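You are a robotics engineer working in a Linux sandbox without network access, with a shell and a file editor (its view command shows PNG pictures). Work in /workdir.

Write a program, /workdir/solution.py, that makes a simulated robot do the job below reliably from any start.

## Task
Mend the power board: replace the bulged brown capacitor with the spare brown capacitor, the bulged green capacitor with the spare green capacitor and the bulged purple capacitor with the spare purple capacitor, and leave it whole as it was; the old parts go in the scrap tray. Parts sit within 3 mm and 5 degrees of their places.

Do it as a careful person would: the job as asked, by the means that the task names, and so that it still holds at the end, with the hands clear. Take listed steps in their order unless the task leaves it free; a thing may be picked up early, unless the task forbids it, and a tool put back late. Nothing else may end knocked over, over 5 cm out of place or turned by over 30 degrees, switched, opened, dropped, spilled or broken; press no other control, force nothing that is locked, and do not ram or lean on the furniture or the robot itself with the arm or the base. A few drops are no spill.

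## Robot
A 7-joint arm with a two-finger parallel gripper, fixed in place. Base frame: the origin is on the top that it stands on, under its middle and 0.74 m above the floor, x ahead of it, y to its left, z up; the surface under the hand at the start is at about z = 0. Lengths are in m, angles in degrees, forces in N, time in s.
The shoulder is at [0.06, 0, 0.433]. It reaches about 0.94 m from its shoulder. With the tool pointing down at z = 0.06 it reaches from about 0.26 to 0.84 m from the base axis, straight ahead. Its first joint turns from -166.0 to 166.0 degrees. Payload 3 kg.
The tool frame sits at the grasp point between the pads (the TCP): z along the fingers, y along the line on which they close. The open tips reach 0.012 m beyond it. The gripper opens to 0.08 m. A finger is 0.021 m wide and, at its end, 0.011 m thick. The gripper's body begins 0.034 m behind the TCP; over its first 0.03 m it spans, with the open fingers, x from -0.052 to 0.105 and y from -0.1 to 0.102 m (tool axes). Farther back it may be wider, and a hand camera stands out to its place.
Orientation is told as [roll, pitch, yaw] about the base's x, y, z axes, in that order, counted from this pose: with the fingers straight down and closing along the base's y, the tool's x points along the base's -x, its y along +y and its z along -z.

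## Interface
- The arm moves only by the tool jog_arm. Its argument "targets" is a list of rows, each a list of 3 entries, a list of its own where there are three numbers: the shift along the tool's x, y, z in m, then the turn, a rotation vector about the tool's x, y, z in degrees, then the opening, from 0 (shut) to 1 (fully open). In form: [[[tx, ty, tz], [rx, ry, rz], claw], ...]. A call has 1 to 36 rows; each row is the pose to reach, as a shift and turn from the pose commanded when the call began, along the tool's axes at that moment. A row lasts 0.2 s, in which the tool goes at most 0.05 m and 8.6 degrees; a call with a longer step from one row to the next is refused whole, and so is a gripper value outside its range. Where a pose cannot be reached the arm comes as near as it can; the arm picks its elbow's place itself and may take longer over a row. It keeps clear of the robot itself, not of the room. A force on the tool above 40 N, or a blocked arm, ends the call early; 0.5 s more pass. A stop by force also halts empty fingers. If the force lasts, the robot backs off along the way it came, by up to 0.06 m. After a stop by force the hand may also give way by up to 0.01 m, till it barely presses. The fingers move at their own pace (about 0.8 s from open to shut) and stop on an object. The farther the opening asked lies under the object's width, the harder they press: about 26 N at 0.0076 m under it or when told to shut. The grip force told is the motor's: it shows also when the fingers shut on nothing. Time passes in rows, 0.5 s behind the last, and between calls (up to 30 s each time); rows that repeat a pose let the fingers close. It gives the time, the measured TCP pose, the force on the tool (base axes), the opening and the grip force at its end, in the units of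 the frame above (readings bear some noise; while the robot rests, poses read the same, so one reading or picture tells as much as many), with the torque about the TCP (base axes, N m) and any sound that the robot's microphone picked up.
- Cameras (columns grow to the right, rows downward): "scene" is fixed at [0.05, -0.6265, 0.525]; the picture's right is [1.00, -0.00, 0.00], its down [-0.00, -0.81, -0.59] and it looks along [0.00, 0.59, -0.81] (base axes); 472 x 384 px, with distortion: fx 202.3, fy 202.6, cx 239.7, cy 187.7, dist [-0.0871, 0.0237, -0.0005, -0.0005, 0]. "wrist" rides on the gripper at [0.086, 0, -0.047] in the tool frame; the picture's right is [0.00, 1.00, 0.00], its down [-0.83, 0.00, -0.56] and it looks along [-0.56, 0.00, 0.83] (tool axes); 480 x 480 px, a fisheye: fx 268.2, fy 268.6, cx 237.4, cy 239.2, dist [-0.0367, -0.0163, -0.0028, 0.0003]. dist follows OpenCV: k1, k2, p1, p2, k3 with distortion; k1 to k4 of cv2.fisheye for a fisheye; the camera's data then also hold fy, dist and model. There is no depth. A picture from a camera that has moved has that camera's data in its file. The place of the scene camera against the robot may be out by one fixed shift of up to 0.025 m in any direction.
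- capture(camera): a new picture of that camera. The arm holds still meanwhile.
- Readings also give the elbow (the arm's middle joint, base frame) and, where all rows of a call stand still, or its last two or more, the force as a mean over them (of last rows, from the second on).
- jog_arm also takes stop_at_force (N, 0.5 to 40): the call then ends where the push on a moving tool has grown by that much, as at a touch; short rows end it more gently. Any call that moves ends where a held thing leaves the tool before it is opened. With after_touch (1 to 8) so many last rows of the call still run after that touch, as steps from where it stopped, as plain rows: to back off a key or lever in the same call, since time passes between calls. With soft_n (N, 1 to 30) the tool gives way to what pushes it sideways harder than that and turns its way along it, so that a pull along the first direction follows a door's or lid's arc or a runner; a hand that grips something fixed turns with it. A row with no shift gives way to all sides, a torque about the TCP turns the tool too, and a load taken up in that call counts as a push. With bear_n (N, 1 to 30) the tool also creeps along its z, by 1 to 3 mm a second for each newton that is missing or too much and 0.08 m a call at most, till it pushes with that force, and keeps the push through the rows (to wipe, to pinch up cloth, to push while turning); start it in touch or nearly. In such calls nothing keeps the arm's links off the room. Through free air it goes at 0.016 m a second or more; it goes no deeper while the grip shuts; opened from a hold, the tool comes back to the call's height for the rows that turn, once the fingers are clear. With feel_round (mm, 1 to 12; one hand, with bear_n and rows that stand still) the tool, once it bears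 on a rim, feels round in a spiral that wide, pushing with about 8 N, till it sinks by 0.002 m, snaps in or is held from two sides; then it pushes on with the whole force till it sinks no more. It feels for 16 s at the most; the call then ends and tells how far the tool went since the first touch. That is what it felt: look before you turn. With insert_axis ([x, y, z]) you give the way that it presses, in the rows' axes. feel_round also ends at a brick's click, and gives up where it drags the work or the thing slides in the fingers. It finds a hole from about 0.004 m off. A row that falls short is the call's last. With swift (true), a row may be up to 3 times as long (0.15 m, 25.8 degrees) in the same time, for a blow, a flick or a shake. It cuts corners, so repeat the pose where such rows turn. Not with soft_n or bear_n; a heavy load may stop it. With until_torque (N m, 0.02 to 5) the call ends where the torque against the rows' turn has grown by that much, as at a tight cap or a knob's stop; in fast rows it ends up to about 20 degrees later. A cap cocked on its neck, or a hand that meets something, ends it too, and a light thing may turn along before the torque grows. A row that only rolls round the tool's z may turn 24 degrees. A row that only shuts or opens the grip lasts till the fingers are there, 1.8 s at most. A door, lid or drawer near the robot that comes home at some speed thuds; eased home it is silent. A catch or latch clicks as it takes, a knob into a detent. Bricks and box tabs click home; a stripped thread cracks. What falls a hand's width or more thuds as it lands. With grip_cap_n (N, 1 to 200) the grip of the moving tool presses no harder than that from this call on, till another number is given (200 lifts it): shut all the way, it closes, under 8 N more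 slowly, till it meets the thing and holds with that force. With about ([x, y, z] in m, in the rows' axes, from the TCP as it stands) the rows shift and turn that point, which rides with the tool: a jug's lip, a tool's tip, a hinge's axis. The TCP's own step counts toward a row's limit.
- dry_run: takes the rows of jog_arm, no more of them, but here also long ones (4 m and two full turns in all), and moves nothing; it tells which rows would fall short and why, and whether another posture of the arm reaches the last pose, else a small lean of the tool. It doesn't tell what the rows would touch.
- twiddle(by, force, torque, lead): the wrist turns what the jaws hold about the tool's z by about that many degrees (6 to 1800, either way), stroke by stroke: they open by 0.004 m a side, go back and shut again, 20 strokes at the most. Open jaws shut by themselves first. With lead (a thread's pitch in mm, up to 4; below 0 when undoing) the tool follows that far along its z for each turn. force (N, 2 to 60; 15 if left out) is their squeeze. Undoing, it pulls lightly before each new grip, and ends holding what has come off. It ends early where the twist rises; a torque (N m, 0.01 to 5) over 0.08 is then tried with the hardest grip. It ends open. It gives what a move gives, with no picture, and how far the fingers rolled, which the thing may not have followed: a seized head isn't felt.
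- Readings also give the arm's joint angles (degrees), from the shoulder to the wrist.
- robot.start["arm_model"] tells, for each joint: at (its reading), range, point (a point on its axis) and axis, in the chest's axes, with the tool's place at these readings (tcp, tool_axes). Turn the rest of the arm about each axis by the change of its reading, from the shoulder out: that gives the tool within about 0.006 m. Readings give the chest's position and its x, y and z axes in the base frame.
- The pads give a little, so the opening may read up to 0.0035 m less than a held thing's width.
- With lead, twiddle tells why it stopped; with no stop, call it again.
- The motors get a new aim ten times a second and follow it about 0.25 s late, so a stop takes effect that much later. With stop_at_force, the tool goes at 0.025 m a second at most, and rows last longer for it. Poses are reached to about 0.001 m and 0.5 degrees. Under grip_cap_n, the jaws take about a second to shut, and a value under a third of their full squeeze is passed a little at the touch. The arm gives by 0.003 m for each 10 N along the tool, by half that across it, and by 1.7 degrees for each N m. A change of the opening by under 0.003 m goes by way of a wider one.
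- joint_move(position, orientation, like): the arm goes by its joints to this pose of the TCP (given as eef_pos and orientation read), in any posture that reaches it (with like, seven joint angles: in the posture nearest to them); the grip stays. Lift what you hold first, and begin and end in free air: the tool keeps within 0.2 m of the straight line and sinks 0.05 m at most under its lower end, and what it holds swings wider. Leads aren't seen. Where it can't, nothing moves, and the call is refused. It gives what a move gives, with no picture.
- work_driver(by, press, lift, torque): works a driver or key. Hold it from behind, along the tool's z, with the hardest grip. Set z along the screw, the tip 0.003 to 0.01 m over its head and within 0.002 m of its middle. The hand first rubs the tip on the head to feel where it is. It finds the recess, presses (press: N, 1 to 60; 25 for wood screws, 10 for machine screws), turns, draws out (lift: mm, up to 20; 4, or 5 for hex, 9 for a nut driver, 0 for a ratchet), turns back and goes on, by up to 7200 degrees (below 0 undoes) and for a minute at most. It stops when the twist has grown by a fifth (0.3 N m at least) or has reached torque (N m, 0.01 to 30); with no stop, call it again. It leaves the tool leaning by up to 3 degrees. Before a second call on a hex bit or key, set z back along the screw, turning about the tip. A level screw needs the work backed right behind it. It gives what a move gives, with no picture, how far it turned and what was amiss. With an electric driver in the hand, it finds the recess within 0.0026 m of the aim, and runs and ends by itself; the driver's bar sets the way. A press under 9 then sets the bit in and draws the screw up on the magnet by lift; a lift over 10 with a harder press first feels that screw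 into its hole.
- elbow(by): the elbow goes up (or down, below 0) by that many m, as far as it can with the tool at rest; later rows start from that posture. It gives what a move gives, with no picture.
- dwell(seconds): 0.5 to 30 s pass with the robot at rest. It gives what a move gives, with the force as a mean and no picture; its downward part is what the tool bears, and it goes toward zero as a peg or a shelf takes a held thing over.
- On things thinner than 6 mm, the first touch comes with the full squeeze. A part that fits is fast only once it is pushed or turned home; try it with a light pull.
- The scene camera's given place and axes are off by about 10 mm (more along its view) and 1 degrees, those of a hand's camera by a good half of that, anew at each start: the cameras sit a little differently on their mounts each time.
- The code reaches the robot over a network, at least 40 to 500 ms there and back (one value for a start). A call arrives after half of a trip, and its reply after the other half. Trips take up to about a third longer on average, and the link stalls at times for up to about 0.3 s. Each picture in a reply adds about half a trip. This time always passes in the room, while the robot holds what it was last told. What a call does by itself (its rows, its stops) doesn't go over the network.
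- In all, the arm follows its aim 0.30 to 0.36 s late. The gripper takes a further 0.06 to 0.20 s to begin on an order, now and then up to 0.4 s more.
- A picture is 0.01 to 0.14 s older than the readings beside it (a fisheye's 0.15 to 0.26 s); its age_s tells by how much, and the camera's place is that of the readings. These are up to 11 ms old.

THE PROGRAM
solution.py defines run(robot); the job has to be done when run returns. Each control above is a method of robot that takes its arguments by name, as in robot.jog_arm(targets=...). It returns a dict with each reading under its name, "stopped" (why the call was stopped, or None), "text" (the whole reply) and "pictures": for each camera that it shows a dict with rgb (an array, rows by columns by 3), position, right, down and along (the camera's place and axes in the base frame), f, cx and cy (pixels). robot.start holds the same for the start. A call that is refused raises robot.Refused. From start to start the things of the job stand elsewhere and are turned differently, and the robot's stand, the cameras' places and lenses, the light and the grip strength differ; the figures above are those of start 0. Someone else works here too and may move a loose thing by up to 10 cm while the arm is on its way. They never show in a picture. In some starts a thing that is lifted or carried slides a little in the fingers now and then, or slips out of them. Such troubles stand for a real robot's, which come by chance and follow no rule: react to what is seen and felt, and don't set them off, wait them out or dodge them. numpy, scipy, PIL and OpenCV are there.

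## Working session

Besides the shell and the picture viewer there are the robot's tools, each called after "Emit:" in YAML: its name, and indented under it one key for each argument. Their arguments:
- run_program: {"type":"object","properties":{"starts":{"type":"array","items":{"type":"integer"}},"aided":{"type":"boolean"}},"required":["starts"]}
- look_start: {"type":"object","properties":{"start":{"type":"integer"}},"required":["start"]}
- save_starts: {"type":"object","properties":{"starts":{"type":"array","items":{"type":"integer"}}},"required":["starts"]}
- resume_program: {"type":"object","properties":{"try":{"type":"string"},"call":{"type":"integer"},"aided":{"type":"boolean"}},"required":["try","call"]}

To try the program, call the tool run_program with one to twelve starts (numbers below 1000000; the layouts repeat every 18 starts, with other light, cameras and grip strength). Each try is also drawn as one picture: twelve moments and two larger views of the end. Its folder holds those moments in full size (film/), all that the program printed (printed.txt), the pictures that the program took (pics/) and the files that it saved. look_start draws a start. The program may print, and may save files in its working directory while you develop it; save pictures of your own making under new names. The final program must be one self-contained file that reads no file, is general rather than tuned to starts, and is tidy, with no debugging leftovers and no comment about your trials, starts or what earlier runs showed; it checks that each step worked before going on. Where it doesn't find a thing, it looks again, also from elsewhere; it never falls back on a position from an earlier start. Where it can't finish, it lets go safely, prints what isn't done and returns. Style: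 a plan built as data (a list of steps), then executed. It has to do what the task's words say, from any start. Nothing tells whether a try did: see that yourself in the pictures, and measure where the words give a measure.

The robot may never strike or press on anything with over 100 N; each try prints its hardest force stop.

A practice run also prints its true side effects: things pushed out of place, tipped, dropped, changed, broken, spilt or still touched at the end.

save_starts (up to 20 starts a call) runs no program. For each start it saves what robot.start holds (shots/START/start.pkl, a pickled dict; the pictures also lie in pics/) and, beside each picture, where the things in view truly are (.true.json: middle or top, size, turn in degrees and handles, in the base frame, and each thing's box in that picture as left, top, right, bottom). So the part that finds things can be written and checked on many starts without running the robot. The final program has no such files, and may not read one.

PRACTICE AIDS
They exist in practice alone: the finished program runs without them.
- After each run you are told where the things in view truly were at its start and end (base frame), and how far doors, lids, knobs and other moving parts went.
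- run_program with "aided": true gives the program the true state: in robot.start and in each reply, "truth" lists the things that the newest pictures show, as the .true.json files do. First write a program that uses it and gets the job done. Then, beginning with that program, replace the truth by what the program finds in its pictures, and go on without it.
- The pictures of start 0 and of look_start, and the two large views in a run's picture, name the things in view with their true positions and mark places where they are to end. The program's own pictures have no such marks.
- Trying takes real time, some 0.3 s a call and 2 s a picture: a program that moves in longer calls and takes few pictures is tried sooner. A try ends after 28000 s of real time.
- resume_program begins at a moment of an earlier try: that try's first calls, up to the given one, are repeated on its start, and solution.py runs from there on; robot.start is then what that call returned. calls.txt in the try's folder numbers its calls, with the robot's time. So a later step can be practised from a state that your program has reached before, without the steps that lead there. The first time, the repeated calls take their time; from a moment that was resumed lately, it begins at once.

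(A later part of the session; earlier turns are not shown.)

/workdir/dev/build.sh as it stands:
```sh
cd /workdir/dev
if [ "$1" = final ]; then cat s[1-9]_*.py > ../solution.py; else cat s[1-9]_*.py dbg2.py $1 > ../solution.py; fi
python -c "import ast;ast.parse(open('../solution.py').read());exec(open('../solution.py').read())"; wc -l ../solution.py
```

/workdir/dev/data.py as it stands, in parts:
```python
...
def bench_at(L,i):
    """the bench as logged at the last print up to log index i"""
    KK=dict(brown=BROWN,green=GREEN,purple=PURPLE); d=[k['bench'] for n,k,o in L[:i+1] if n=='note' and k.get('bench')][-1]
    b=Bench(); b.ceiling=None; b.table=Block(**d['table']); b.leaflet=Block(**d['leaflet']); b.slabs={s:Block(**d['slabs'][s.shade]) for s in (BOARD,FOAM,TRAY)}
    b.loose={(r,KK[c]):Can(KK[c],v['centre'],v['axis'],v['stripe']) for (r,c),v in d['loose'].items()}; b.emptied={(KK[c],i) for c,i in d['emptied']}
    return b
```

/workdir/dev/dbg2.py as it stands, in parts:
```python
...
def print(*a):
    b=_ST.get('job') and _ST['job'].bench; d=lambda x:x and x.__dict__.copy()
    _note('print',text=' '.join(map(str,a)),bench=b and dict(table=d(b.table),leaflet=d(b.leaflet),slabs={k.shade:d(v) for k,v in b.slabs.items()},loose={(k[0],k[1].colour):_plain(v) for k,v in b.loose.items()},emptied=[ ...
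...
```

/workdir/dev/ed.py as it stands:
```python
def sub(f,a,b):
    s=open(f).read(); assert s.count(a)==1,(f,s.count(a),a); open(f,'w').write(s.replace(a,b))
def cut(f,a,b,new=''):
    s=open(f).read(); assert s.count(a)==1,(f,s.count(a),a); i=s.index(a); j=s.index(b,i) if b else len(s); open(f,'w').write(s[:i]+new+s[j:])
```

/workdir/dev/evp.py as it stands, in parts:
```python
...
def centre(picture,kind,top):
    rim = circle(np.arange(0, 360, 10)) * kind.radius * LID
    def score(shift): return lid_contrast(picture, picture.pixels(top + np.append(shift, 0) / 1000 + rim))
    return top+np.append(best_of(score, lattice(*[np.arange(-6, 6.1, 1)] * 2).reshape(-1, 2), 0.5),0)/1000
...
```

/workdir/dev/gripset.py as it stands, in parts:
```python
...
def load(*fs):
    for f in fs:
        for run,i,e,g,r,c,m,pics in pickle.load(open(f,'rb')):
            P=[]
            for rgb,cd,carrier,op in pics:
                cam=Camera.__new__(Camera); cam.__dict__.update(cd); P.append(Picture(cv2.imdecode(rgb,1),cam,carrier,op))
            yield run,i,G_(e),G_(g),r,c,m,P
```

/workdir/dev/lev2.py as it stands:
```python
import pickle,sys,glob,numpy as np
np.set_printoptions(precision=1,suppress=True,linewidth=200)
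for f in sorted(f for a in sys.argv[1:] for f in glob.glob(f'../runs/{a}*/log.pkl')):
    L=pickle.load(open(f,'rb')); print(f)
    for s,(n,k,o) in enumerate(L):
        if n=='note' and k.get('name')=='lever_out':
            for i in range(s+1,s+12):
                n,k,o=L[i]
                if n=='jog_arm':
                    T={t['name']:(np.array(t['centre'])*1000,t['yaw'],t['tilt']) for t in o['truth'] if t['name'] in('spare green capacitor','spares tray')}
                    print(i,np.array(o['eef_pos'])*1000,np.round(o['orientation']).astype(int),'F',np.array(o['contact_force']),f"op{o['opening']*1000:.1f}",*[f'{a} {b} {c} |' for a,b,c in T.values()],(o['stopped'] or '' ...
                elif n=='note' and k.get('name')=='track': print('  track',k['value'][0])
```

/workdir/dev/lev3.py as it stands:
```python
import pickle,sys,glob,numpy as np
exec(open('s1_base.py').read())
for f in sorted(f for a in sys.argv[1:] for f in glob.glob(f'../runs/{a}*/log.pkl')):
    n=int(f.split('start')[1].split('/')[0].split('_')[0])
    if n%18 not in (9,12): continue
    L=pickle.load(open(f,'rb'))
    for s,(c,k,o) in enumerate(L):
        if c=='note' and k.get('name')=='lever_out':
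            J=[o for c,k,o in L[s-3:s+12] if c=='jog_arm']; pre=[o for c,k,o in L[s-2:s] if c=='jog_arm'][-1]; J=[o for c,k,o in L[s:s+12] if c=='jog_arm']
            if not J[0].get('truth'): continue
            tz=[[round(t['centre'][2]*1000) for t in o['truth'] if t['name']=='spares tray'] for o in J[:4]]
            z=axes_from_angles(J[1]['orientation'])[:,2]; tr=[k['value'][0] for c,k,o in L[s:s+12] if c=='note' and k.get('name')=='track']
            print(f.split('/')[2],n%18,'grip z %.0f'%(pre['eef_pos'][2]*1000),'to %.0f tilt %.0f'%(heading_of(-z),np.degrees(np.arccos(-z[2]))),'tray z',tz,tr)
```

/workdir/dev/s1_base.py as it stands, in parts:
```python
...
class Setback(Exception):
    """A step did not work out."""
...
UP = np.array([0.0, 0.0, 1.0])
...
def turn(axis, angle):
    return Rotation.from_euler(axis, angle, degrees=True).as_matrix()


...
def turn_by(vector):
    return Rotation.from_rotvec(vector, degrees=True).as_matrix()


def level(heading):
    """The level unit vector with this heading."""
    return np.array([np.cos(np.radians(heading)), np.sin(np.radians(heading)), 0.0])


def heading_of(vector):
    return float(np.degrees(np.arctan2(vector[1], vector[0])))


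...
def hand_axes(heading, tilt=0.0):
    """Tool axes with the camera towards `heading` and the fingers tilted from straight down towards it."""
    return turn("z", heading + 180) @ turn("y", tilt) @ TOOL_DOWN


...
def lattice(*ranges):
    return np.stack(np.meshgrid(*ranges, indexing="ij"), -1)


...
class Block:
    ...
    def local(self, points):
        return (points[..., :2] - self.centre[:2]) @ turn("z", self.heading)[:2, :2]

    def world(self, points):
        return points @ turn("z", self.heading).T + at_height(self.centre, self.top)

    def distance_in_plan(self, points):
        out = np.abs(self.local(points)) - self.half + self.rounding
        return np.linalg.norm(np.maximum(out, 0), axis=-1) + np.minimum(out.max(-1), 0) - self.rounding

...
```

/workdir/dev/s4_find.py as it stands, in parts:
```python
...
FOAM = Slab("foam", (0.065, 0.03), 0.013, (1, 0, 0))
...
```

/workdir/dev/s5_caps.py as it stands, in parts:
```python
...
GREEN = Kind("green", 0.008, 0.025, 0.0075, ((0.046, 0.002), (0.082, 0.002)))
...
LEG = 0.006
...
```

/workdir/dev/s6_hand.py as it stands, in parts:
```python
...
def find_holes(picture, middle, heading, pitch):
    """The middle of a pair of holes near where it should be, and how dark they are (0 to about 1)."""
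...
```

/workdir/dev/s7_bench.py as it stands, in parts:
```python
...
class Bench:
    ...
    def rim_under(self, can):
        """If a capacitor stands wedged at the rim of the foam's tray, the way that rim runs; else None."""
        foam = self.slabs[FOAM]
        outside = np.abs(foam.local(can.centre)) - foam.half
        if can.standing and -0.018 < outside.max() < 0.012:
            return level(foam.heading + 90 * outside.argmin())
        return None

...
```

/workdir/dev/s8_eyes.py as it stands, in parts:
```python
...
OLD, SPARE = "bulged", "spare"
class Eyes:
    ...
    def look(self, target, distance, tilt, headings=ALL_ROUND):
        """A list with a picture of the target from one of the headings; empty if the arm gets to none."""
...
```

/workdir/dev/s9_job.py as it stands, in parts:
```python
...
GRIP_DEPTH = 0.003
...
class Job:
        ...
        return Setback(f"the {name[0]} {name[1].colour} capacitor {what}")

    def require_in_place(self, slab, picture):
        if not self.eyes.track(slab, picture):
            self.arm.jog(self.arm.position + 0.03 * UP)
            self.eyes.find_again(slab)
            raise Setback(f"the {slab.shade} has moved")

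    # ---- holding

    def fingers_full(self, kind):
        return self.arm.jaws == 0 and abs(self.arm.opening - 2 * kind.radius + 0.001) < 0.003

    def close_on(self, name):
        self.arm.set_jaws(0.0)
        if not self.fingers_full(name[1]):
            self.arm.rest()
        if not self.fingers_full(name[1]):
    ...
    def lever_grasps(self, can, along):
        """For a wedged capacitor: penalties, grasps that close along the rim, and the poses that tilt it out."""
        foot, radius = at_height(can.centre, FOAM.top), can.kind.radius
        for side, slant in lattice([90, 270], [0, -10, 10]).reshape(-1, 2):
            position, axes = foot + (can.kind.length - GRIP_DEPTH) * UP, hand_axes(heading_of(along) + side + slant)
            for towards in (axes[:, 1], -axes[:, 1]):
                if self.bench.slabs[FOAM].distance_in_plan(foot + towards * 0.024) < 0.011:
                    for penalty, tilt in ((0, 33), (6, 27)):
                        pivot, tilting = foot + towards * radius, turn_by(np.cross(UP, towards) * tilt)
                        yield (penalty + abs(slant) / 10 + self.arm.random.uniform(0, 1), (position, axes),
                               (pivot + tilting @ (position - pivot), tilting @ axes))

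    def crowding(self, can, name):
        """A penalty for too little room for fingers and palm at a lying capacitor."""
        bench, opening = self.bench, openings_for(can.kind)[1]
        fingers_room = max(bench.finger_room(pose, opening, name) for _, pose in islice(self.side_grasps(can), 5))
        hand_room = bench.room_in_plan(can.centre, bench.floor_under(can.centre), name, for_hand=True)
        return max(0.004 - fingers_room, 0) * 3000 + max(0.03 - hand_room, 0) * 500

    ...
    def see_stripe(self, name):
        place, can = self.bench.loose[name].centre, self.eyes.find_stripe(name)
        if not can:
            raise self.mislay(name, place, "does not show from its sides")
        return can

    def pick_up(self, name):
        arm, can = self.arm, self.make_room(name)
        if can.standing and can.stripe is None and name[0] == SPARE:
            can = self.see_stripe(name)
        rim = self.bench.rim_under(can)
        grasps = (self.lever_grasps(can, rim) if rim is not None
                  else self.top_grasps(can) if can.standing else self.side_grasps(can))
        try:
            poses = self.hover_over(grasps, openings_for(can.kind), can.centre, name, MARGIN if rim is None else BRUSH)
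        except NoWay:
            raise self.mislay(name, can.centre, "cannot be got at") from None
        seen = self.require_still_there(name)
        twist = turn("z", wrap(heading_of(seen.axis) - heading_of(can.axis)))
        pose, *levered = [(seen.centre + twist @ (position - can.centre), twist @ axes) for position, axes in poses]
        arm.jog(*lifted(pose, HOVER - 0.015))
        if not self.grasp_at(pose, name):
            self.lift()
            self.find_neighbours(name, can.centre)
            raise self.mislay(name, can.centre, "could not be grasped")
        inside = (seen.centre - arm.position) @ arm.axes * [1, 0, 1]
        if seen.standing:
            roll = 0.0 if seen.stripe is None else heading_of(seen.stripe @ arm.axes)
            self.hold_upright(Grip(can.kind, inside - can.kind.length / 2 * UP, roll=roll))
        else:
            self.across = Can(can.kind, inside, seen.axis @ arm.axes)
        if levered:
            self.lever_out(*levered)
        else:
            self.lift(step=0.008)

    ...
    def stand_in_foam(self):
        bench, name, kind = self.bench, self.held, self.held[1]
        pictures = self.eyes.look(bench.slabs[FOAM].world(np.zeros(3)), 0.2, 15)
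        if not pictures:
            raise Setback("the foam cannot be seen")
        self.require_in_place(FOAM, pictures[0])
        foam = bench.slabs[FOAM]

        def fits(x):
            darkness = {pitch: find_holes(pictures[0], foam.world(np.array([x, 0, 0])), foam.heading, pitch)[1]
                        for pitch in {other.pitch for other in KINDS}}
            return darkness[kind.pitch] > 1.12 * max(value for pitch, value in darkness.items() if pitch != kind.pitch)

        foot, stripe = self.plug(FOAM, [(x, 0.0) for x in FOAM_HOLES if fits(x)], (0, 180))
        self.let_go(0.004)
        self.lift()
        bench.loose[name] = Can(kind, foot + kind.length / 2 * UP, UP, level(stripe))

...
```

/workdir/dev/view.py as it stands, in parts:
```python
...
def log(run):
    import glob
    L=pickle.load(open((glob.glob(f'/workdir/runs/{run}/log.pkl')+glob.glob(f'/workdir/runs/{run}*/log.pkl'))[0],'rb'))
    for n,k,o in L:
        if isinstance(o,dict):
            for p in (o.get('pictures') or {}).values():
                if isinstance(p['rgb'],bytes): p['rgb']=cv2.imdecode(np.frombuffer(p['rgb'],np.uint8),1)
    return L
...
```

```bash
cd /workdir/dev; python lev3.py 061
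```

```text
061_start4059 9 grip z 35 to 1 tilt 33 tray z [[8], [17], [19], [7]] []
061_start4152 12 grip z 35 to -45 tilt 33 tray z [[8], [15], [7], [7]] [np.True_]
061_start4167 9 grip z 35 to 2 tilt 33 tray z [[8], [16], [7], [7]] [np.True_]
061_start4170 12 grip z 35 to -45 tilt 33 tray z [[8], [15], [7], [7]] [np.True_]
061_start4188 12 grip z 35 to -45 tilt 33 tray z [[8], [15], [7], [7]] [np.True_]
061_start4206 12 grip z 35 to -45 tilt 33 tray z [[8], [15], [7], [7]] [np.True_]
061_start4260 12 grip z 36 to -45 tilt 33 tray z [[8], [15], [7], [7]] [np.True_]
061_start4278 12 grip z 35 to -45 tilt 33 tray z [[8], [15], [7], [7]] [np.True_]
```

```bash
cd /workdir/dev; python lev2.py 061_start4059; python tr.py ../runs/061_start4059/ 160 400 | cut -c1-170; python - <<'EOF'
import pickle,numpy as np
L=pickle.load(open('../runs/061_start4059/log.pkl','rb'))
for i,(n,k,o) in enumerate(L):
    if i>160 and isinstance(o,dict) and o.get('truth') and n in('capture','jog_arm'):
        print(i,n,[(t['name'][:12],np.round(np.array(t['centre'])*1000),t['yaw'],t['tilt']) for t in o['truth'] if t['name'] in('spare green capacitor','spares tray')])
EOF
```

```text
../runs/061_start4059/log.pkl
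163 [590.   40.9  36.4] [33  0 92] F [0.6 1.  2.4] op16.4 [585.  41.  26.] -68.0 26 | [610.   6.   8.] 1.0 2 | 
164 [589.4  41.5  49.1] [33  0 92] F [-0.7 -0.2 -1.5] op15.2 [583.  42.  39.] -67.0 32 | [607.   7.  17.] 3.0 8 | 
165 [575.8  41.9  55.8] [ 0  0 92] F [ 0.5  1.  -1. ] op15.2 [576.  43.  44.] -66.0 3 | [608.   9.  19.] 5.0 10 | 
166 [576.   41.3  79.2] [ 0  0 92] F [-0.8 -0.4  1.3] op0.1 [578.  48.  24.] -69.0 14 | [610.  11.   7.] -3.0 0 | stopped in row 7: the held thing left th
171 [575.3  42.5 100.4] [ 0  0 92] F [ 0.2 -0.1  0.4] op0.1 [578.  48.  24.] -69.0 13 | [610.  11.   7.] -3.0 0 | 
160   c91 t102 jog_a {'stop_at_force': 4.0} [576.2  39.8  34.8] [ 0  0 92] F [ 0.8 -0.5  1.1] op23.6  
161   c92 t104 jog_a  [576.1  39.8  34.7] [ 0  0 92] F [ 0.  -0.4  0.5] op15.1  
162 == lever_out (([589.3  41.1  35.8] (3, 3)))
163   c93 t106 jog_a  [590.   40.9  36.4] [33  0 92] F [0.6 1.  2.4] op16.4  
164   c94 t108 jog_a  [589.4  41.5  49.1] [33  0 92] F [-0.7 -0.2 -1.5] op15.2  
165   c95 t111 jog_a  [575.8  41.9  55.8] [ 0  0 92] F [ 0.5  1.  -1. ] op15.2  
166   c96 t113 jog_a  [576.   41.3  79.2] [ 0  0 92] F [-0.8 -0.4  1.3] op0.1  stopped in row 7: the held thing left the tool; the commanded pose is 
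167 >>> the fingers are empty
168 == recover ()
169 >>> the spare green capacitor has slipped out of the fingers
171   c98 t116 jog_a  [575.3  42.5 100.4] [ 0  0 92] F [ 0.2 -0.1  0.4] op0.1  
172 == take_spare (green)
173 == pick_up ((spare green))
174 == inspect ((spare green) [576.   41.3  79.2])
176   c100 t118 joint  [576.3  82.   78.2] [ 0 34 90] F [-0.4  0.   0.3] op0.1  
178   capture
180   c104 t121 joint  [574.3  65.4  70.1] [ 0  5 90] F [-0.2  0.  -0.3] op0.1  
182   capture
183     fit_can (can(green [576.4  50.   26. ] U) 0.722)
185 == find_stripe ((spare green))
187   c108 t124 joint  [582.5  66.6 100.4] [ 0  5 90] F [0.2 0.2 0.1] op0.1  
188   c109 t126 joint  [570.   51.2  79.8] [-12   4  12] F [ 0.  -0.6 -0.7] op0.1  
189   c110 t129 joint  [571.6  63.8 118. ] [  0 -20 -65] F [-0.4  0.2  0.7] op0.1  
190   c111 t130 joint  [571.   62.7  87.7] [  0 -20 -65] F [0.1 0.2 0.2] op0.1  
192   capture
194   c115 t132 joint  [582.5  63.4 116.9] [  0 -20 -65] F [-0.3 -0.5  0.2] op0.1  
195   c116 t134 joint  [559.8   0.3  77.5] [ -7  -9 -20] F [0.1 0.5 0.3] op0.1  
196   c117 t136 joint  [567.8  43.6 117.8] [  0 -20  30] F [-0.3 -0.3 -0.3] op0.1  
197   c118 t137 joint  [564.   43.4  88.2] [  0 -20  30] F [ 0.5  0.  -0.5] op0.1  
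199   capture
201   c122 t141 joint  [581.   -0.7  71.6] [-5 -5 61] F [-0.7  0.2  0.8] op0.1  
202   c123 t143 joint  [581.9  -4.2  71.8] [ 4 -4 92] F [-0.5 -0.5 -0.8] op0.1  
203   c124 t145 joint  [584.8  37.9  87.8] [  0 -20 125] F [-0.6  0.  -0.2] op0.1  
205   capture
206     fit_can (can(green [578.   49.3  27.2] U) 0.594)
207     stripe_of [-347.7  937.6    0. ]
222   c141 t150 jog_a  [584.8  37.8  87.7] [  0 -20 125] F [0.6 0.5 0.8] op24.0  
224   c143 t152 joint  [578.1  48.7  81.9] [  0   0 125] F [-0.2  0.   0.5] op24.0  
227   capture
228     fit_can (can(green [577.3  48.8  27.2] U) 0.765)
229   c147 t154 jog_a  [577.4  49.7  66.3] [  0   0 125] F [-0.4 -0.8  0.5] op24.0  
230   c148 t156 jog_a {'stop_at_force': 4.0} [578.1  49.   36.2] [  0   0 125] F [0.2 0.2 0.2] op24.0  
231   c149 t157 jog_a  [578.   49.1  36.1] [  0   0 125] F [0.4 0.1 0. ] op14.8  
232   c150 t159 jog_a  [576.3  49.5  81.7] [  0   0 125] F [ 0.3 -0.4 -0.8] op14.8  
233 >>> Done: take green
161 jog_arm [('spare green ', array([576.,  41.,  23.]), -70.0, 1), ('spares tray', array([607.,   6.,   7.]), 2.0, 0)]
163 jog_arm [('spare green ', array([585.,  41.,  26.]), -68.0, 26), ('spares tray', array([610.,   6.,   8.]), 1.0, 2)]
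164 jog_arm [('spare green ', array([583.,  42.,  39.]), -67.0, 32), ('spares tray', array([607.,   7.,  17.]), 3.0, 8)]
165 jog_arm [('spare green ', array([576.,  43.,  44.]), -66.0, 3), ('spares tray', array([608.,   9.,  19.]), 5.0, 10)]
166 jog_arm [('spare green ', array([578.,  48.,  24.]), -69.0, 14), ('spares tray', array([610.,  11.,   7.]), -3.0, 0)]
171 jog_arm [('spare green ', array([578.,  48.,  24.]), -69.0, 13), ('spares tray', array([610.,  11.,   7.]), -3.0, 0)]
178 capture [('spare green ', array([579.,  49.,  24.]), -70.0, 11), ('spares tray', array([610.,  11.,   7.]), -3.0, 0)]
182 capture [('spare green ', array([579.,  49.,  25.]), -70.0, 10), ('spares tray', array([610.,  11.,   7.]), -3.0, 0)]
192 capture [('spare green ', array([579.,  49.,  25.]), -70.0, 10), ('spares tray', array([610.,  11.,   7.]), -3.0, 0)]
199 capture [('spare green ', array([579.,  49.,  25.]), -70.0, 10), ('spares tray', array([610.,  11.,   7.]), -3.0, 0)]
205 capture [('spare green ', array([579.,  49.,  25.]), -70.0, 10), ('spares tray', array([610.,  11.,   7.]), -3.0, 0)]
222 jog_arm [('spare green ', array([579.,  49.,  25.]), -70.0, 10), ('spares tray', array([610.,  11.,   7.]), -3.0, 0)]
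227 capture [('spare green ', array([579.,  49.,  25.]), -70.0, 10), ('spares tray', array([610.,  11.,   7.]), -3.0, 0)]
229 jog_arm [('spare green ', array([579.,  49.,  25.]), -70.0, 10), ('spares tray', array([610.,  11.,   7.]), -3.0, 0)]
230 jog_arm [('spare green ', array([579.,  49.,  25.]), -70.0, 10), ('spares tray', array([610.,  11.,   7.]), -3.0, 0)]
231 jog_arm [('spare green ', array([579.,  48.,  25.]), -70.0, 9), ('spares tray', array([609.,  10.,   7.]), -3.0, 2)]
232 jog_arm [('spare green ', array([577.,  49.,  70.]), -70.0, 9), ('spares tray', array([603.,  12.,  39.]), -3.0, 18)]
```

```bash
cd /workdir/dev; cat > e1.py <<'EOF'
from ed import *
f='s9_job.py'
sub(f,'''        bench, name, kind = self.bench, self.held, self.held[1]
        pictures = self.eyes.look(bench.slabs[FOAM].world(np.zeros(3)), 0.2, 15)
        if not pictures:
            raise Setback("the foam cannot be seen")
        self.require_in_place(FOAM, pictures[0])
        foam = bench.slabs[FOAM]

        def fits(x):
            darkness = {pitch: find_holes(pictures[0], foam''','''        bench, name, kind, picture = self.bench, self.held, self.held[1], self.see_foam()
        foam = bench.slabs[FOAM]

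        def fits(x):
            darkness = {pitch: find_holes(picture, foam''')
sub(f,'''    # ---- holding
''','''    def see_foam(self):
        pictures = self.eyes.look(self.bench.slabs[FOAM].world(np.zeros(3)), 0.2, 15)
        if not pictures:
            raise Setback("the foam cannot be seen")
        self.require_in_place(FOAM, pictures[0])
        return pictures[0]

    # ---- holding
''')
sub(f,'''        if can.standing and can.stripe is None and name[0] == SPARE:
            can = self.see_stripe(name)
''','''        if can.standing and can.stripe is None:
            self.see_foam()
            can = self.see_stripe(name) if name[0] == SPARE else can
''')
g='s7_bench.py'
sub(g,'if can.standing and -0.018 < outside.max() < 0.012:','if can.standing and can.centre[2] - can.kind.length / 2 > LEG and -0.018 < outside.max() < 0.02:')
sub(f,'''                if self.bench.slabs[FOAM].distance_in_plan(foot + towards * 0.024) < 0.011:
''','''                if towards @ (self.bench.slabs[FOAM].world(np.zeros(3)) - foot) * along @ towards * 0 + 1:
''')
EOF
python e1.py; grep -n "def lever_grasps" -A14 s9_job.py; grep -n "def rim_under" -A9 s7_bench.py
```

```text
191:    def lever_grasps(self, can, along):
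192-        """For a wedged capacitor: penalties, grasps that close along the rim, and the poses that tilt it out."""
193-        foot, radius = at_height(can.centre, FOAM.top), can.kind.radius
194-        for side, slant in lattice([90, 270], [0, -10, 10]).reshape(-1, 2):
195-            position, axes = foot + (can.kind.length - GRIP_DEPTH) * UP, hand_axes(heading_of(along) + side + slant)
196-            for towards in (axes[:, 1], -axes[:, 1]):
197-                if towards @ (self.bench.slabs[FOAM].world(np.zeros(3)) - foot) * along @ towards * 0 + 1:
198-                    for penalty, tilt in ((0, 33), (6, 27)):
199-                        pivot, tilting = foot + towards * radius, turn_by(np.cross(UP, towards) * tilt)
200-                        yield (penalty + abs(slant) / 10 + self.arm.random.uniform(0, 1), (position, axes),
201-                               (pivot + tilting @ (position - pivot), tilting @ axes))
202-
203-    def crowding(self, can, name):
204-        """A penalty for too little room for fingers and palm at a lying capacitor."""
205-        bench, opening = self.bench, openings_for(can.kind)[1]
91:    def rim_under(self, can):
92-        """If a capacitor stands wedged at the rim of the foam's tray, the way that rim runs; else None."""
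93-        foam = self.slabs[FOAM]
94-        outside = np.abs(foam.local(can.centre)) - foam.half
95-        if can.standing and can.centre[2] - can.kind.length / 2 > LEG and -0.018 < outside.max() < 0.02:
96-            return level(foam.heading + 90 * outside.argmin())
97-        return None
98-
99-    def within_reach(self, points):
100-        """Which points lie on the table between the robot, the leaflet and the end of the arm's reach."""
```

```bash
cd /workdir/dev; cat > e1.py <<'EOF'
from ed import *
f='s9_job.py'
cut(f,'''        for side, slant in lattice([90, 270], [0, -10, 10])''','''    def crowding(self''','''        for slant, side, tilt in lattice([0, -10, 10], [90, 270], [33, 27]).reshape(-1, 3):
            towards = turn("z", slant) @ along
            position, axes = foot + (can.kind.length - GRIP_DEPTH) * UP, hand_axes(heading_of(towards) + side)
            pivot, tilting = foot + towards * radius, turn_by(np.cross(UP, towards) * tilt)
            yield (33 - tilt + abs(slant) / 10 + self.arm.random.uniform(0, 1), (position, axes),
                   (pivot + tilting @ (position - pivot), tilting @ axes))

''')
g='s7_bench.py'
cut(g,'''        """If a capacitor stands wedged''','''    def within_reach''','''        """If a capacitor stands wedged at the rim of the foam's tray, the longer way along that rim; else None."""
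        foam, place = self.slabs[FOAM], self.slabs[FOAM].local(can.centre)
        outside = np.abs(place) - foam.half
        if can.standing and can.centre[2] - can.kind.length / 2 > LEG and -0.018 < outside.max() < 0.02:
            return level(foam.heading + 90 * outside.argmin() + 180 * (place[outside.argmin()] > 0))
        return None

''')
EOF
python e1.py; sh build.sh; awk 'length>120{print FILENAME": "FNR}' s[1-9]_*.py; python - <<'EOF'
from data import *
for run in ('057_start4062/','057_start4041/'):
    L=log(run); i=[i for i,(n,k,o) in enumerate(L) if n=='note' and k.get('name')=='lever_out'][0]
    b=bench_at(L,i); print(heading_of(b.rim_under(b.loose[SPARE,GREEN])))
EOF
```

```text
2087 ../solution.py
-45.05274664656232
1.2955018608309843
```

Emit:
run_program:
  starts: [5004,5005,5006,5007,5008,5009,5010,5011,5012,5013,5014,5016]
  aided: true

```text
start 5004: the program ran to its end; ended at 504 s after 445 calls; force stops 0; side effects: none; picture: runs/062_start5004/film.png
truly, at the start (base frame, m): dead power board middle [0.132, -0.31, 0.031], turned -88.0 degrees; spare brown capacitor middle [-0.025, -0.457, 0.009], turned 95.0 degrees; spare green capacitor middle [0.081, -0.522, 0.008], turned -114.0 degrees; spare purple capacitor middle [0.057, -0.653, 0.006], turned 5.0 degrees; bulged brown capacitor middle [0.095, -0.282, 0.045], turned -88.0 degrees; bulged green capacitor middle [0.136, -0.356, 0.041], turned -88.0 degrees; bulged purple capacitor middle [0.099, -0.392, 0.039], turned -88.0 degrees; scrap top [0.168, -0.542, 0.004], turned -92.0 degrees; spares tray middle [-0.028, -0.593, 0.007], turned -105.0 degrees; scrap tray middle [0.168, -0.542, 0.014], turned -92.0 degrees
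truly, at the end (base frame, m): dead power board middle [0.132, -0.31, 0.031], turned -88.0 degrees; spare brown capacitor middle [0.095, -0.282, 0.043], turned -88.0 degrees; spare green capacitor middle [0.136, -0.357, 0.04], turned -88.0 degrees; spare purple capacitor middle [0.099, -0.392, 0.038], turned -88.0 degrees; bulged brown capacitor middle [0.152, -0.551, 0.013], turned 120.0 degrees; bulged green capacitor middle [0.196, -0.512, 0.012], turned -104.0 degrees; bulged purple capacitor middle [0.188, -0.581, 0.01], turned -113.0 degrees; scrap top [0.168, -0.542, 0.004], turned -92.0 degrees; scrap tray middle [0.168, -0.542, 0.014], turned -92.0 degrees; orange plug middle [0.328, -0.216, 0.009], turned -90.0 degrees; red plug middle [0.328, -0.181, 0.009], turned -90.0 degrees; spares tray middle [-0.028, -0.593, 0.007], turned -105.0 degrees; repair leaflet middle [0.417, -0.479, 0.133], turned -80.0 degrees; purple plug middle [0.328, -0.146, 0.009], turned -90.0 degrees; pink plug middle [0.328, -0.111, 0.009], turned -90.0 degrees; white plug middle [0.328, -0.076, 0.009], turned -90.0 degrees
12 of 12 cpu 40 MB 280 []

start 5005: the program ran to its end; ended at 694 s after 628 calls; force stops 0; side effects: none; picture: runs/062_start5005/film.png
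truly, at the start (base frame, m): dead power board middle [0.276, 0.129, 0.031], turned 22.0 degrees; spare brown capacitor middle [0.607, 0.282, 0.009], turned -49.0 degrees; spare green capacitor middle [0.524, 0.257, 0.008], turned 29.0 degrees; spare purple capacitor middle [0.587, 0.34, 0.006], turned -93.0 degrees; bulged brown capacitor middle [0.262, 0.084, 0.045], turned 22.0 degrees; bulged green capacitor middle [0.318, 0.148, 0.041], turned 22.0 degrees; bulged purple capacitor middle [0.364, 0.125, 0.039], turned 22.0 degrees; scrap top [0.418, 0.41, 0.004], turned 36.0 degrees; spares tray middle [0.469, 0.283, 0.007], turned 47.0 degrees; scrap tray middle [0.418, 0.41, 0.014], turned 36.0 degrees
truly, at the end (base frame, m): dead power board middle [0.276, 0.129, 0.031], turned 22.0 degrees; spare brown capacitor middle [0.262, 0.084, 0.043], turned 22.0 degrees; spare green capacitor middle [0.319, 0.148, 0.04], turned 22.0 degrees; spare purple capacitor middle [0.364, 0.125, 0.038], turned 22.0 degrees; bulged brown capacitor middle [0.388, 0.403, 0.013], turned -104.0 degrees; bulged green capacitor middle [0.445, 0.431, 0.012], turned -14.0 degrees; bulged purple capacitor middle [0.435, 0.395, 0.01], turned -116.0 degrees; scrap top [0.418, 0.411, 0.004], turned 36.0 degrees; spares tray middle [0.469, 0.283, 0.007], turned 48.0 degrees; scrap tray middle [0.418, 0.411, 0.014], turned 36.0 degrees; orange plug middle [0.027, 0.279, 0.009], turned 45.0 degrees; red plug middle [0.002, 0.254, 0.009], turned 45.0 degrees; purple plug middle [-0.023, 0.229, 0.009], turned 45.0 degrees; repair leaflet middle [0.169, 0.516, 0.133], turned 40.0 degrees; pink plug middle [-0.047, 0.204, 0.009], turned 45.0 degrees
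12 of 12 cpu 59 MB 290 ['the sound top of the spare green capacitor does not show in the fingers', 'the fingers are empty', 'the spare green capacitor has slipped out of the fingers']

start 5006: the program ran to its end; ended at 674 s after 559 calls; force stops 0; side effects: none; picture: runs/062_start5006/film.png
truly, at the start (base frame, m): dead power board middle [0.304, -0.003, 0.031], turned -19.0 degrees; spare brown capacitor middle [0.698, -0.089, 0.009], turned 180.0 degrees; spare green capacitor middle [0.484, -0.149, 0.023], turned -55.0 degrees; spare purple capacitor middle [0.632, -0.053, 0.006], turned -173.0 degrees; bulged brown capacitor middle [0.264, -0.028, 0.045], turned -19.0 degrees; bulged green capacitor middle [0.349, -0.016, 0.041], turned -19.0 degrees; bulged purple capacitor middle [0.368, -0.063, 0.039], turned -19.0 degrees; scrap top [0.57, 0.069, 0.004], turned -24.0 degrees; repair leaflet middle [0.472, 0.301, 0.133], turned -5.0 degrees; dusting brush middle [0.73, 0.283, 0.065], turned 180.0 degrees; dust blower middle [0.735, 0.213, 0.059], turned 180.0 degrees; scrap tray middle [0.57, 0.069, 0.014], turned -24.0 degrees; orange lead middle [0.216, 0.341, 0.006]; orange plug middle [0.216, 0.228, 0.009], turned 0.0 degrees; screen spray middle [0.8, 0.283, 0.062], turned 0.0 degrees; red lead middle [0.181, 0.341, 0.006]
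truly, at the end (base frame, m): dead power board middle [0.304, -0.003, 0.031], turned -19.0 degrees; spare brown capacitor middle [0.264, -0.028, 0.043], turned -19.0 degrees; spare green capacitor middle [0.349, -0.017, 0.04], turned -19.0 degrees; spare purple capacitor middle [0.369, -0.064, 0.038], turned -19.0 degrees; bulged brown capacitor middle [0.627, 0.068, 0.013], turned 39.0 degrees; bulged green capacitor middle [0.543, 0.081, 0.012], turned -59.0 degrees; bulged purple capacitor middle [0.564, 0.05, 0.01], turned 148.0 degrees; scrap top [0.571, 0.069, 0.004], turned -24.0 degrees; scrap tray middle [0.571, 0.069, 0.014], turned -24.0 degrees; spares tray middle [0.553, -0.134, 0.007], turned 7.0 degrees; orange plug middle [0.216, 0.228, 0.009], turned 0.0 degrees; red plug middle [0.181, 0.228, 0.009], turned 0.0 degrees; repair leaflet middle [0.472, 0.301, 0.133], turned -5.0 degrees; purple plug middle [0.146, 0.228, 0.009], turned 0.0 degrees; pink plug middle [0.111, 0.228, 0.009], turned 0.0 degrees; orange lead middle [0.216, 0.341, 0.006]
12 of 12 cpu 50 MB 283 ['the arm finds no clear way there']

start 5007: the program ran to its end; ended at 927 s after 598 calls; force stops 0; side effects: none; picture: runs/062_start5007/film.png
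truly, at the start (base frame, m): dead power board middle [0.233, -0.183, 0.031], turned -46.0 degrees; spare brown capacitor middle [0.2, -0.361, 0.009], turned -30.0 degrees; spare green capacitor middle [0.034, -0.301, 0.008], turned 129.0 degrees; spare purple capacitor middle [0.276, -0.518, 0.006], turned 17.0 degrees; bulged brown capacitor middle [0.186, -0.186, 0.045], turned -46.0 degrees; bulged green capacitor middle [0.267, -0.215, 0.041], turned -46.0 degrees; bulged purple capacitor middle [0.263, -0.265, 0.039], turned -46.0 degrees; scrap top [0.417, -0.323, 0.004], turned -49.0 degrees; repair leaflet middle [0.505, -0.105, 0.133], turned -49.0 degrees; orange plug middle [0.279, 0.044, 0.009], turned -45.0 degrees; orange lead middle [0.359, 0.124, 0.006]; red plug middle [0.254, 0.069, 0.009], turned -45.0 degrees; red lead middle [0.334, 0.148, 0.006]; scrap tray middle [0.417, -0.323, 0.014], turned -49.0 degrees; dusting brush middle [0.681, -0.281, 0.065], turned 135.0 degrees; purple plug middle [0.229, 0.093, 0.009], turned -45.0 degrees
truly, at the end (base frame, m): dead power board middle [0.233, -0.183, 0.031], turned -46.0 degrees; spare brown capacitor middle [0.186, -0.186, 0.043], turned -46.0 degrees; spare green capacitor middle [0.267, -0.215, 0.04], turned -46.0 degrees; spare purple capacitor middle [0.263, -0.265, 0.038], turned -46.0 degrees; bulged brown capacitor middle [0.444, -0.343, 0.013], turned -106.0 degrees; bulged green capacitor middle [0.402, -0.331, 0.012], turned -151.0 degrees; bulged purple capacitor middle [0.413, -0.295, 0.01], turned -118.0 degrees; scrap top [0.417, -0.323, 0.004], turned -49.0 degrees; scrap tray middle [0.417, -0.323, 0.014], turned -49.0 degrees; repair leaflet middle [0.505, -0.105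, 0.133], turned -49.0 degrees; orange plug middle [0.279, 0.044, 0.009], turned -45.0 degrees; spares tray middle [0.339, -0.46, 0.007], turned -48.0 degrees; red plug middle [0.254, 0.069, 0.009], turned -45.0 degrees; purple plug middle [0.229, 0.093, 0.009], turned -45.0 degrees; pink plug middle [0.204, 0.118, 0.009], turned -45.0 degrees; orange lead middle [0.359, 0.124, 0.006]
12 of 12 cpu 59 MB 286 ['the arm was stopped on its way', 'the fingers are empty', 'the spare brown capacitor has slipped out of the fingers', 'the arm finds no clear way there']

start 5008: the program ran to its end; ended at 575 s after 500 calls; force stops 0; side effects: none; picture: runs/062_start5008/film.png
truly, at the start (base frame, m): dead power board middle [0.304, -0.046, 0.031], turned 8.0 degrees; spare brown capacitor middle [0.464, 0.087, 0.009], turned -92.0 degrees; spare green capacitor middle [0.538, -0.181, 0.008], turned -151.0 degrees; spare purple capacitor middle [0.458, -0.186, 0.006], turned 157.0 degrees; bulged brown capacitor middle [0.279, -0.085, 0.045], turned 8.0 degrees; bulged green capacitor middle [0.349, -0.038, 0.041], turned 8.0 degrees; bulged purple capacitor middle [0.388, -0.071, 0.039], turned 8.0 degrees; scrap top [0.569, 0.054, 0.004], turned -1.0 degrees; repair leaflet middle [0.478, 0.262, 0.133], turned 8.0 degrees; scrap tray middle [0.569, 0.054, 0.014], turned -1.0 degrees; spares tray middle [0.603, -0.078, 0.007], turned 4.0 degrees; dust blower middle [0.735, 0.213, 0.059], turned 180.0 degrees; dusting brush middle [0.73, 0.283, 0.065], turned 180.0 degrees
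truly, at the end (base frame, m): dead power board middle [0.304, -0.046, 0.031], turned 8.0 degrees; spare brown capacitor middle [0.278, -0.086, 0.043], turned 8.0 degrees; spare green capacitor middle [0.35, -0.038, 0.04], turned 8.0 degrees; spare purple capacitor middle [0.388, -0.071, 0.038], turned 8.0 degrees; bulged brown capacitor middle [0.535, 0.064, 0.013], turned -150.0 degrees; bulged green capacitor middle [0.565, 0.05, 0.012], turned -152.0 degrees; bulged purple capacitor middle [0.601, 0.058, 0.01], turned 148.0 degrees; scrap top [0.569, 0.054, 0.004], turned -1.0 degrees; scrap tray middle [0.569, 0.054, 0.014], turned -1.0 degrees; spares tray middle [0.603, -0.078, 0.007], turned 4.0 degrees; repair leaflet middle [0.478, 0.262, 0.133], turned 8.0 degrees; orange plug middle [0.216, 0.228, 0.009], turned 0.0 degrees; red plug middle [0.181, 0.228, 0.009], turned 0.0 degrees; purple plug middle [0.146, 0.228, 0.009], turned 0.0 degrees; pink plug middle [0.111, 0.228, 0.009], turned 0.0 degrees
12 of 12 cpu 49 MB 285 []

start 5009: the program ran to its end; ended at 634 s after 533 calls; force stops 0; side effects: none; picture: runs/062_start5009/film.png
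truly, at the start (base frame, m): dead power board middle [0.297, 0.108, 0.031], turned -24.0 degrees; spare brown capacitor middle [0.459, -0.021, 0.009], turned -19.0 degrees; spare green capacitor middle [0.724, 0.064, 0.008], turned 37.0 degrees; spare purple capacitor middle [0.422, -0.048, 0.006], turned -91.0 degrees; bulged brown capacitor middle [0.255, 0.087, 0.045], turned -24.0 degrees; bulged green capacitor middle [0.34, 0.091, 0.041], turned -24.0 degrees; bulged purple capacitor middle [0.356, 0.043, 0.039], turned -24.0 degrees; scrap top [0.589, 0.175, 0.004], turned -9.0 degrees; repair leaflet middle [0.476, 0.38, 0.133], turned 5.0 degrees; orange plug middle [0.216, 0.328, 0.009], turned 0.0 degrees; red plug middle [0.181, 0.328, 0.009], turned 0.0 degrees; purple plug middle [0.146, 0.328, 0.009], turned 0.0 degrees; orange lead middle [0.216, 0.441, 0.006]; red lead middle [0.181, 0.441, 0.006]; pink plug middle [0.111, 0.328, 0.009], turned 0.0 degrees; purple lead middle [0.146, 0.441, 0.006]
truly, at the end (base frame, m): dead power board middle [0.297, 0.108, 0.031], turned -24.0 degrees; spare brown capacitor middle [0.255, 0.087, 0.043], turned -24.0 degrees; spare green capacitor middle [0.34, 0.091, 0.04], turned -24.0 degrees; spare purple capacitor middle [0.356, 0.043, 0.038], turned -23.0 degrees; bulged brown capacitor middle [0.602, 0.181, 0.013], turned 88.0 degrees; bulged green capacitor middle [0.541, 0.163, 0.012], turned -58.0 degrees; scrap top [0.589, 0.175, 0.004], turned -9.0 degrees; spares tray middle [0.562, 0.011, 0.007], turned 5.0 degrees; scrap tray middle [0.589, 0.175, 0.014], turned -9.0 degrees; repair leaflet middle [0.476, 0.38, 0.133], turned 5.0 degrees; orange plug middle [0.216, 0.328, 0.009], turned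 0.0 degrees; red plug middle [0.181, 0.328, 0.009], turned 0.0 degrees; purple plug middle [0.146, 0.328, 0.009], turned 0.0 degrees; pink plug middle [0.111, 0.328, 0.009], turned 0.0 degrees; white plug middle [0.076, 0.328, 0.009], turned 0.0 degrees; orange lead middle [0.216, 0.441, 0.006]
12 of 12 cpu 53 MB 284 []

start 5010: the program ran to its end; ended at 583 s after 491 calls; force stops 0; side effects: none; picture: runs/062_start5010/film.png
truly, at the start (base frame, m): dead power board middle [0.328, 0.121, 0.031], turned -22.0 degrees; spare brown capacitor middle [0.579, 0.069, 0.009], turned -22.0 degrees; spare green capacitor middle [0.619, -0.068, 0.008], turned 172.0 degrees; spare purple capacitor middle [0.391, -0.032, 0.006], turned -15.0 degrees; bulged brown capacitor middle [0.287, 0.099, 0.045], turned -22.0 degrees; bulged green capacitor middle [0.371, 0.106, 0.041], turned -22.0 degrees; bulged purple capacitor middle [0.389, 0.058, 0.039], turned -22.0 degrees; scrap top [0.599, 0.162, 0.004], turned 2.0 degrees; spares tray middle [0.555, 0.003, 0.007], turned 0.0 degrees; scrap tray middle [0.599, 0.162, 0.014], turned 2.0 degrees
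truly, at the end (base frame, m): dead power board middle [0.328, 0.121, 0.031], turned -22.0 degrees; spare brown capacitor middle [0.287, 0.099, 0.043], turned -22.0 degrees; spare green capacitor middle [0.371, 0.106, 0.04], turned -22.0 degrees; spare purple capacitor middle [0.388, 0.058, 0.038], turned -22.0 degrees; bulged brown capacitor middle [0.56, 0.143, 0.013], turned -60.0 degrees; scrap top [0.599, 0.162, 0.004], turned 2.0 degrees; spares tray middle [0.555, 0.003, 0.007], turned 0.0 degrees; scrap tray middle [0.599, 0.162, 0.014], turned 2.0 degrees; repair leaflet middle [0.483, 0.385, 0.133], turned 4.0 degrees; orange plug middle [0.216, 0.328, 0.009], turned 0.0 degrees; red plug middle [0.181, 0.328, 0.009], turned 0.0 degrees; purple plug middle [0.146, 0.328, 0.009], turned 0.0 degrees; pink plug middle [0.111, 0.328, 0.009], turned 0.0 degrees; orange lead middle [0.216, 0.441, 0.006]; white plug middle [0.076, 0.328, 0.009], turned 0.0 degrees; red lead middle [0.181, 0.441, 0.006]
12 of 12 cpu 47 MB 280 []

start 5011: the program ran to its end; ended at 651 s after 598 calls; force stops 0; side effects: none; picture: runs/062_start5011/film.png
truly, at the start (base frame, m): dead power board middle [0.298, 0.02, 0.031], turned -13.0 degrees; spare brown capacitor middle [0.697, -0.048, 0.009], turned -95.0 degrees; spare green capacitor middle [0.68, -0.182, 0.008], turned -118.0 degrees; spare purple capacitor middle [0.778, -0.008, 0.007], turned -16.0 degrees; bulged brown capacitor middle [0.26, -0.008, 0.045], turned -13.0 degrees; bulged green capacitor middle [0.343, 0.012, 0.041], turned -13.0 degrees; bulged purple capacitor middle [0.368, -0.033, 0.039], turned -13.0 degrees; scrap top [0.526, 0.048, 0.004], turned 13.0 degrees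; spares tray middle [0.525, -0.096, 0.007], turned -2.0 degrees; scrap tray middle [0.526, 0.048, 0.014], turned 13.0 degrees; repair leaflet middle [0.472, 0.282, 0.133], turned 6.0 degrees
truly, at the end (base frame, m): dead power board middle [0.298, 0.02, 0.031], turned -13.0 degrees; spare brown capacitor middle [0.26, -0.008, 0.043], turned -13.0 degrees; spare green capacitor middle [0.343, 0.012, 0.04], turned -13.0 degrees; spare purple capacitor middle [0.367, -0.033, 0.038], turned -13.0 degrees; bulged brown capacitor middle [0.521, 0.025, 0.013], turned -106.0 degrees; bulged green capacitor middle [0.589, 0.062, 0.012], turned 11.0 degrees; scrap top [0.526, 0.048, 0.004], turned 13.0 degrees; scrap tray middle [0.526, 0.048, 0.014], turned 13.0 degrees; spares tray middle [0.525, -0.095, 0.007], turned -2.0 degrees; orange plug middle [0.216, 0.228, 0.009], turned 0.0 degrees; repair leaflet middle [0.472, 0.282, 0.133], turned 6.0 degrees; red plug middle [0.181, 0.228, 0.009], turned 0.0 degrees; purple plug middle [0.146, 0.228, 0.009], turned 0.0 degrees; pink plug middle [0.111, 0.228, 0.009], turned 0.0 degrees; orange lead middle [0.216, 0.341, 0.006]; red lead middle [0.181, 0.341, 0.006]
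12 of 12 cpu 54 MB 286 ['the arm finds no clear way there']

start 5012: the program ran to its end; ended at 708 s after 481 calls; force stops 0; side effects: none; picture: runs/062_start5012/film.png
truly, at the start (base frame, m): dead power board middle [0.31, 0.024, 0.031], turned 34.0 degrees; spare brown capacitor middle [0.586, -0.118, 0.009], turned -59.0 degrees; spare green capacitor middle [0.531, -0.127, 0.008], turned -117.0 degrees; spare purple capacitor middle [0.709, -0.033, 0.007], turned 149.0 degrees; bulged brown capacitor middle [0.305, -0.022, 0.045], turned 34.0 degrees; bulged green capacitor middle [0.348, 0.051, 0.041], turned 34.0 degrees; bulged purple capacitor middle [0.397, 0.038, 0.039], turned 34.0 degrees; scrap top [0.569, 0.096, 0.004], turned 7.0 degrees; repair leaflet middle [0.472, 0.327, 0.133], turned -4.0 degrees; orange lead middle [0.216, 0.391, 0.006]; orange plug middle [0.216, 0.278, 0.009], turned 0.0 degrees; dusting brush middle [0.73, 0.333, 0.065], turned 180.0 degrees; red lead middle [0.181, 0.391, 0.006]; orange plug middle [0.216, 0.504, 0.009], turned 0.0 degrees; red plug middle [0.181, 0.278, 0.009], turned 0.0 degrees; dust blower middle [0.735, 0.263, 0.059], turned 180.0 degrees
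truly, at the end (base frame, m): dead power board middle [0.31, 0.024, 0.031], turned 34.0 degrees; spare brown capacitor middle [0.305, -0.023, 0.044], turned 34.0 degrees; spare green capacitor middle [0.348, 0.051, 0.04], turned 34.0 degrees; spare purple capacitor middle [0.397, 0.038, 0.038], turned 34.0 degrees; bulged purple capacitor middle [0.523, 0.073, 0.01], turned 108.0 degrees; scrap top [0.569, 0.096, 0.004], turned 7.0 degrees; scrap tray middle [0.569, 0.096, 0.014], turned 7.0 degrees; spares tray middle [0.574, -0.042, 0.007], turned 4.0 degrees; repair leaflet middle [0.472, 0.327, 0.133], turned -4.0 degrees; orange plug middle [0.216, 0.278, 0.009], turned 0.0 degrees; red plug middle [0.181, 0.278, 0.009], turned 0.0 degrees; purple plug middle [0.146, 0.278, 0.009], turned 0.0 degrees; pink plug middle [0.111, 0.278, 0.009], turned 0.0 degrees; orange lead middle [0.216, 0.391, 0.006]; red lead middle [0.181, 0.391, 0.006]
12 of 12 cpu 46 MB 281 []

start 5013: the program ran to its end; ended at 509 s after 421 calls; force stops 0; side effects: none; picture: runs/062_start5013/film.png
truly, at the start (base frame, m): dead power board middle [0.3, 0.088, 0.031], turned -4.0 degrees; spare brown capacitor middle [0.506, 0.004, 0.009], turned -36.0 degrees; spare green capacitor middle [0.576, 0.04, 0.023], turned -70.0 degrees; spare purple capacitor middle [0.457, -0.018, 0.006], turned -90.0 degrees; bulged brown capacitor middle [0.268, 0.054, 0.045], turned -4.0 degrees; bulged green capacitor middle [0.346, 0.086, 0.041], turned -4.0 degrees; bulged purple capacitor middle [0.377, 0.046, 0.039], turned -4.0 degrees; scrap top [0.525, 0.175, 0.004], turned 0.0 degrees; scrap tray middle [0.525, 0.175, 0.014], turned 0.0 degrees; repair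 leaflet middle [0.481, 0.37, 0.133], turned -5.0 degrees; spares tray middle [0.607, 0.006, 0.007], turned 2.0 degrees; dust blower middle [0.735, 0.313, 0.059], turned 180.0 degrees; dusting brush middle [0.73, 0.383, 0.065], turned 180.0 degrees; swab tube middle [0.805, 0.313, 0.047], turned 0.0 degrees
truly, at the end (base frame, m): dead power board middle [0.3, 0.088, 0.031], turned -4.0 degrees; spare brown capacitor middle [0.268, 0.054, 0.043], turned -4.0 degrees; spare green capacitor middle [0.346, 0.086, 0.04], turned -4.0 degrees; spare purple capacitor middle [0.377, 0.046, 0.038], turned -4.0 degrees; bulged brown capacitor middle [0.523, 0.146, 0.013], turned 125.0 degrees; bulged green capacitor middle [0.543, 0.191, 0.012], turned 74.0 degrees; bulged purple capacitor middle [0.498, 0.187, 0.01], turned -72.0 degrees; scrap top [0.525, 0.175, 0.004], turned 0.0 degrees; scrap tray middle [0.525, 0.175, 0.014], turned 0.0 degrees; orange plug middle [0.216, 0.328, 0.009], turned 0.0 degrees; repair leaflet middle [0.481, 0.37, 0.133], turned -5.0 degrees; red plug middle [0.181, 0.328, 0.009], turned 0.0 degrees; spares tray middle [0.606, 0.005, 0.007], turned 4.0 degrees; purple plug middle [0.146, 0.328, 0.009], turned 0.0 degrees; pink plug middle [0.111, 0.328, 0.009], turned 0.0 degrees; white plug middle [0.076, 0.328, 0.009], turned 0.0 degrees
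12 of 12 cpu 40 MB 276 []

start 5014: the program ran to its end; ended at 603 s after 456 calls; force stops 0; side effects: none; picture: runs/062_start5014/film.png
truly, at the start (base frame, m): dead power board middle [0.321, 0.029, 0.031], turned 22.0 degrees; spare brown capacitor middle [0.526, -0.162, 0.009], turned -85.0 degrees; spare green capacitor middle [0.69, -0.095, 0.008], turned -149.0 degrees; spare purple capacitor middle [0.771, -0.044, 0.007], turned -45.0 degrees; bulged brown capacitor middle [0.306, -0.015, 0.045], turned 22.0 degrees; bulged green capacitor middle [0.363, 0.048, 0.041], turned 22.0 degrees; bulged purple capacitor middle [0.409, 0.025, 0.039], turned 22.0 degrees; scrap top [0.598, 0.024, 0.004], turned 168.0 degrees; repair leaflet middle [0.482, 0.296, 0.133], turned -7.0 degrees; dusting brush middle [0.73, 0.283, 0.065], turned 180.0 degrees; orange lead middle [0.216, 0.341, 0.006]; orange plug middle [0.216, 0.228, 0.009], turned 0.0 degrees; dust blower middle [0.735, 0.213, 0.059], turned 180.0 degrees; red lead middle [0.181, 0.341, 0.006]; red plug middle [0.181, 0.228, 0.009], turned 0.0 degrees
truly, at the end (base frame, m): dead power board middle [0.321, 0.029, 0.031], turned 22.0 degrees; spare brown capacitor middle [0.307, -0.015, 0.043], turned 22.0 degrees; spare green capacitor middle [0.363, 0.048, 0.04], turned 22.0 degrees; spare purple capacitor middle [0.408, 0.025, 0.038], turned 22.0 degrees; bulged brown capacitor middle [0.628, 0.029, 0.013], turned -59.0 degrees; bulged green capacitor middle [0.587, 0.002, 0.012], turned -151.0 degrees; bulged purple capacitor middle [0.571, 0.055, 0.01], turned -26.0 degrees; scrap top [0.598, 0.024, 0.004], turned 168.0 degrees; spares tray middle [0.555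, -0.098, 0.007], turned -1.0 degrees; scrap tray middle [0.598, 0.024, 0.014], turned 168.0 degrees; repair leaflet middle [0.482, 0.296, 0.133], turned -7.0 degrees; orange plug middle [0.216, 0.228, 0.009], turned 0.0 degrees; red plug middle [0.181, 0.228, 0.009], turned 0.0 degrees; purple plug middle [0.146, 0.228, 0.009], turned 0.0 degrees; pink plug middle [0.111, 0.228, 0.009], turned 0.0 degrees; orange lead middle [0.216, 0.341, 0.006]
12 of 12 cpu 45 MB 279 []

start 5016: the program ran to its end; ended at 576 s after 442 calls; force stops 0; side effects: none; picture: runs/062_start5016/film.png
truly, at the start (base frame, m): dead power board middle [0.276, -0.156, 0.031], turned -77.0 degrees; spare brown capacitor middle [0.419, -0.527, 0.009], turned 133.0 degrees; spare green capacitor middle [0.382, -0.328, 0.023], turned -107.0 degrees; spare purple capacitor middle [0.43, -0.353, 0.006], turned -4.0 degrees; bulged brown capacitor middle [0.234, -0.135, 0.045], turned -77.0 degrees; bulged green capacitor middle [0.289, -0.2, 0.041], turned -77.0 degrees; bulged purple capacitor middle [0.259, -0.242, 0.039], turned -77.0 degrees; scrap top [0.517, -0.274, 0.004], turned -32.0 degrees; spares tray middle [0.395, -0.39, 0.007], turned -45.0 degrees; scrap tray middle [0.517, -0.274, 0.014], turned -32.0 degrees; repair leaflet middle [0.618, -0.059, 0.133], turned -53.0 degrees
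truly, at the end (base frame, m): dead power board middle [0.276, -0.156, 0.031], turned -77.0 degrees; spare brown capacitor middle [0.234, -0.135, 0.043], turned -77.0 degrees; spare green capacitor middle [0.289, -0.2, 0.04], turned -77.0 degrees; spare purple capacitor middle [0.259, -0.242, 0.038], turned -77.0 degrees; bulged brown capacitor middle [0.497, -0.258, 0.013], turned 48.0 degrees; bulged green capacitor middle [0.555, -0.307, 0.012], turned 29.0 degrees; bulged purple capacitor middle [0.544, -0.27, 0.01], turned -74.0 degrees; scrap top [0.517, -0.274, 0.004], turned -32.0 degrees; spares tray middle [0.393, -0.39, 0.007], turned -44.0 degrees; scrap tray middle [0.517, -0.274, 0.014], turned -32.0 degrees; orange plug middle [0.385, 0.079, 0.009], turned -45.0 degrees; red plug middle [0.36, 0.104, 0.009], turned -45.0 degrees; repair leaflet middle [0.618, -0.059, 0.133], turned -53.0 degrees; purple plug middle [0.335, 0.129, 0.009], turned -45.0 degrees; pink plug middle [0.31, 0.153, 0.009], turned -45.0 degrees; white plug middle [0.286, 0.178, 0.009], turned -45.0 degrees
12 of 12 cpu 42 MB 280 []
```

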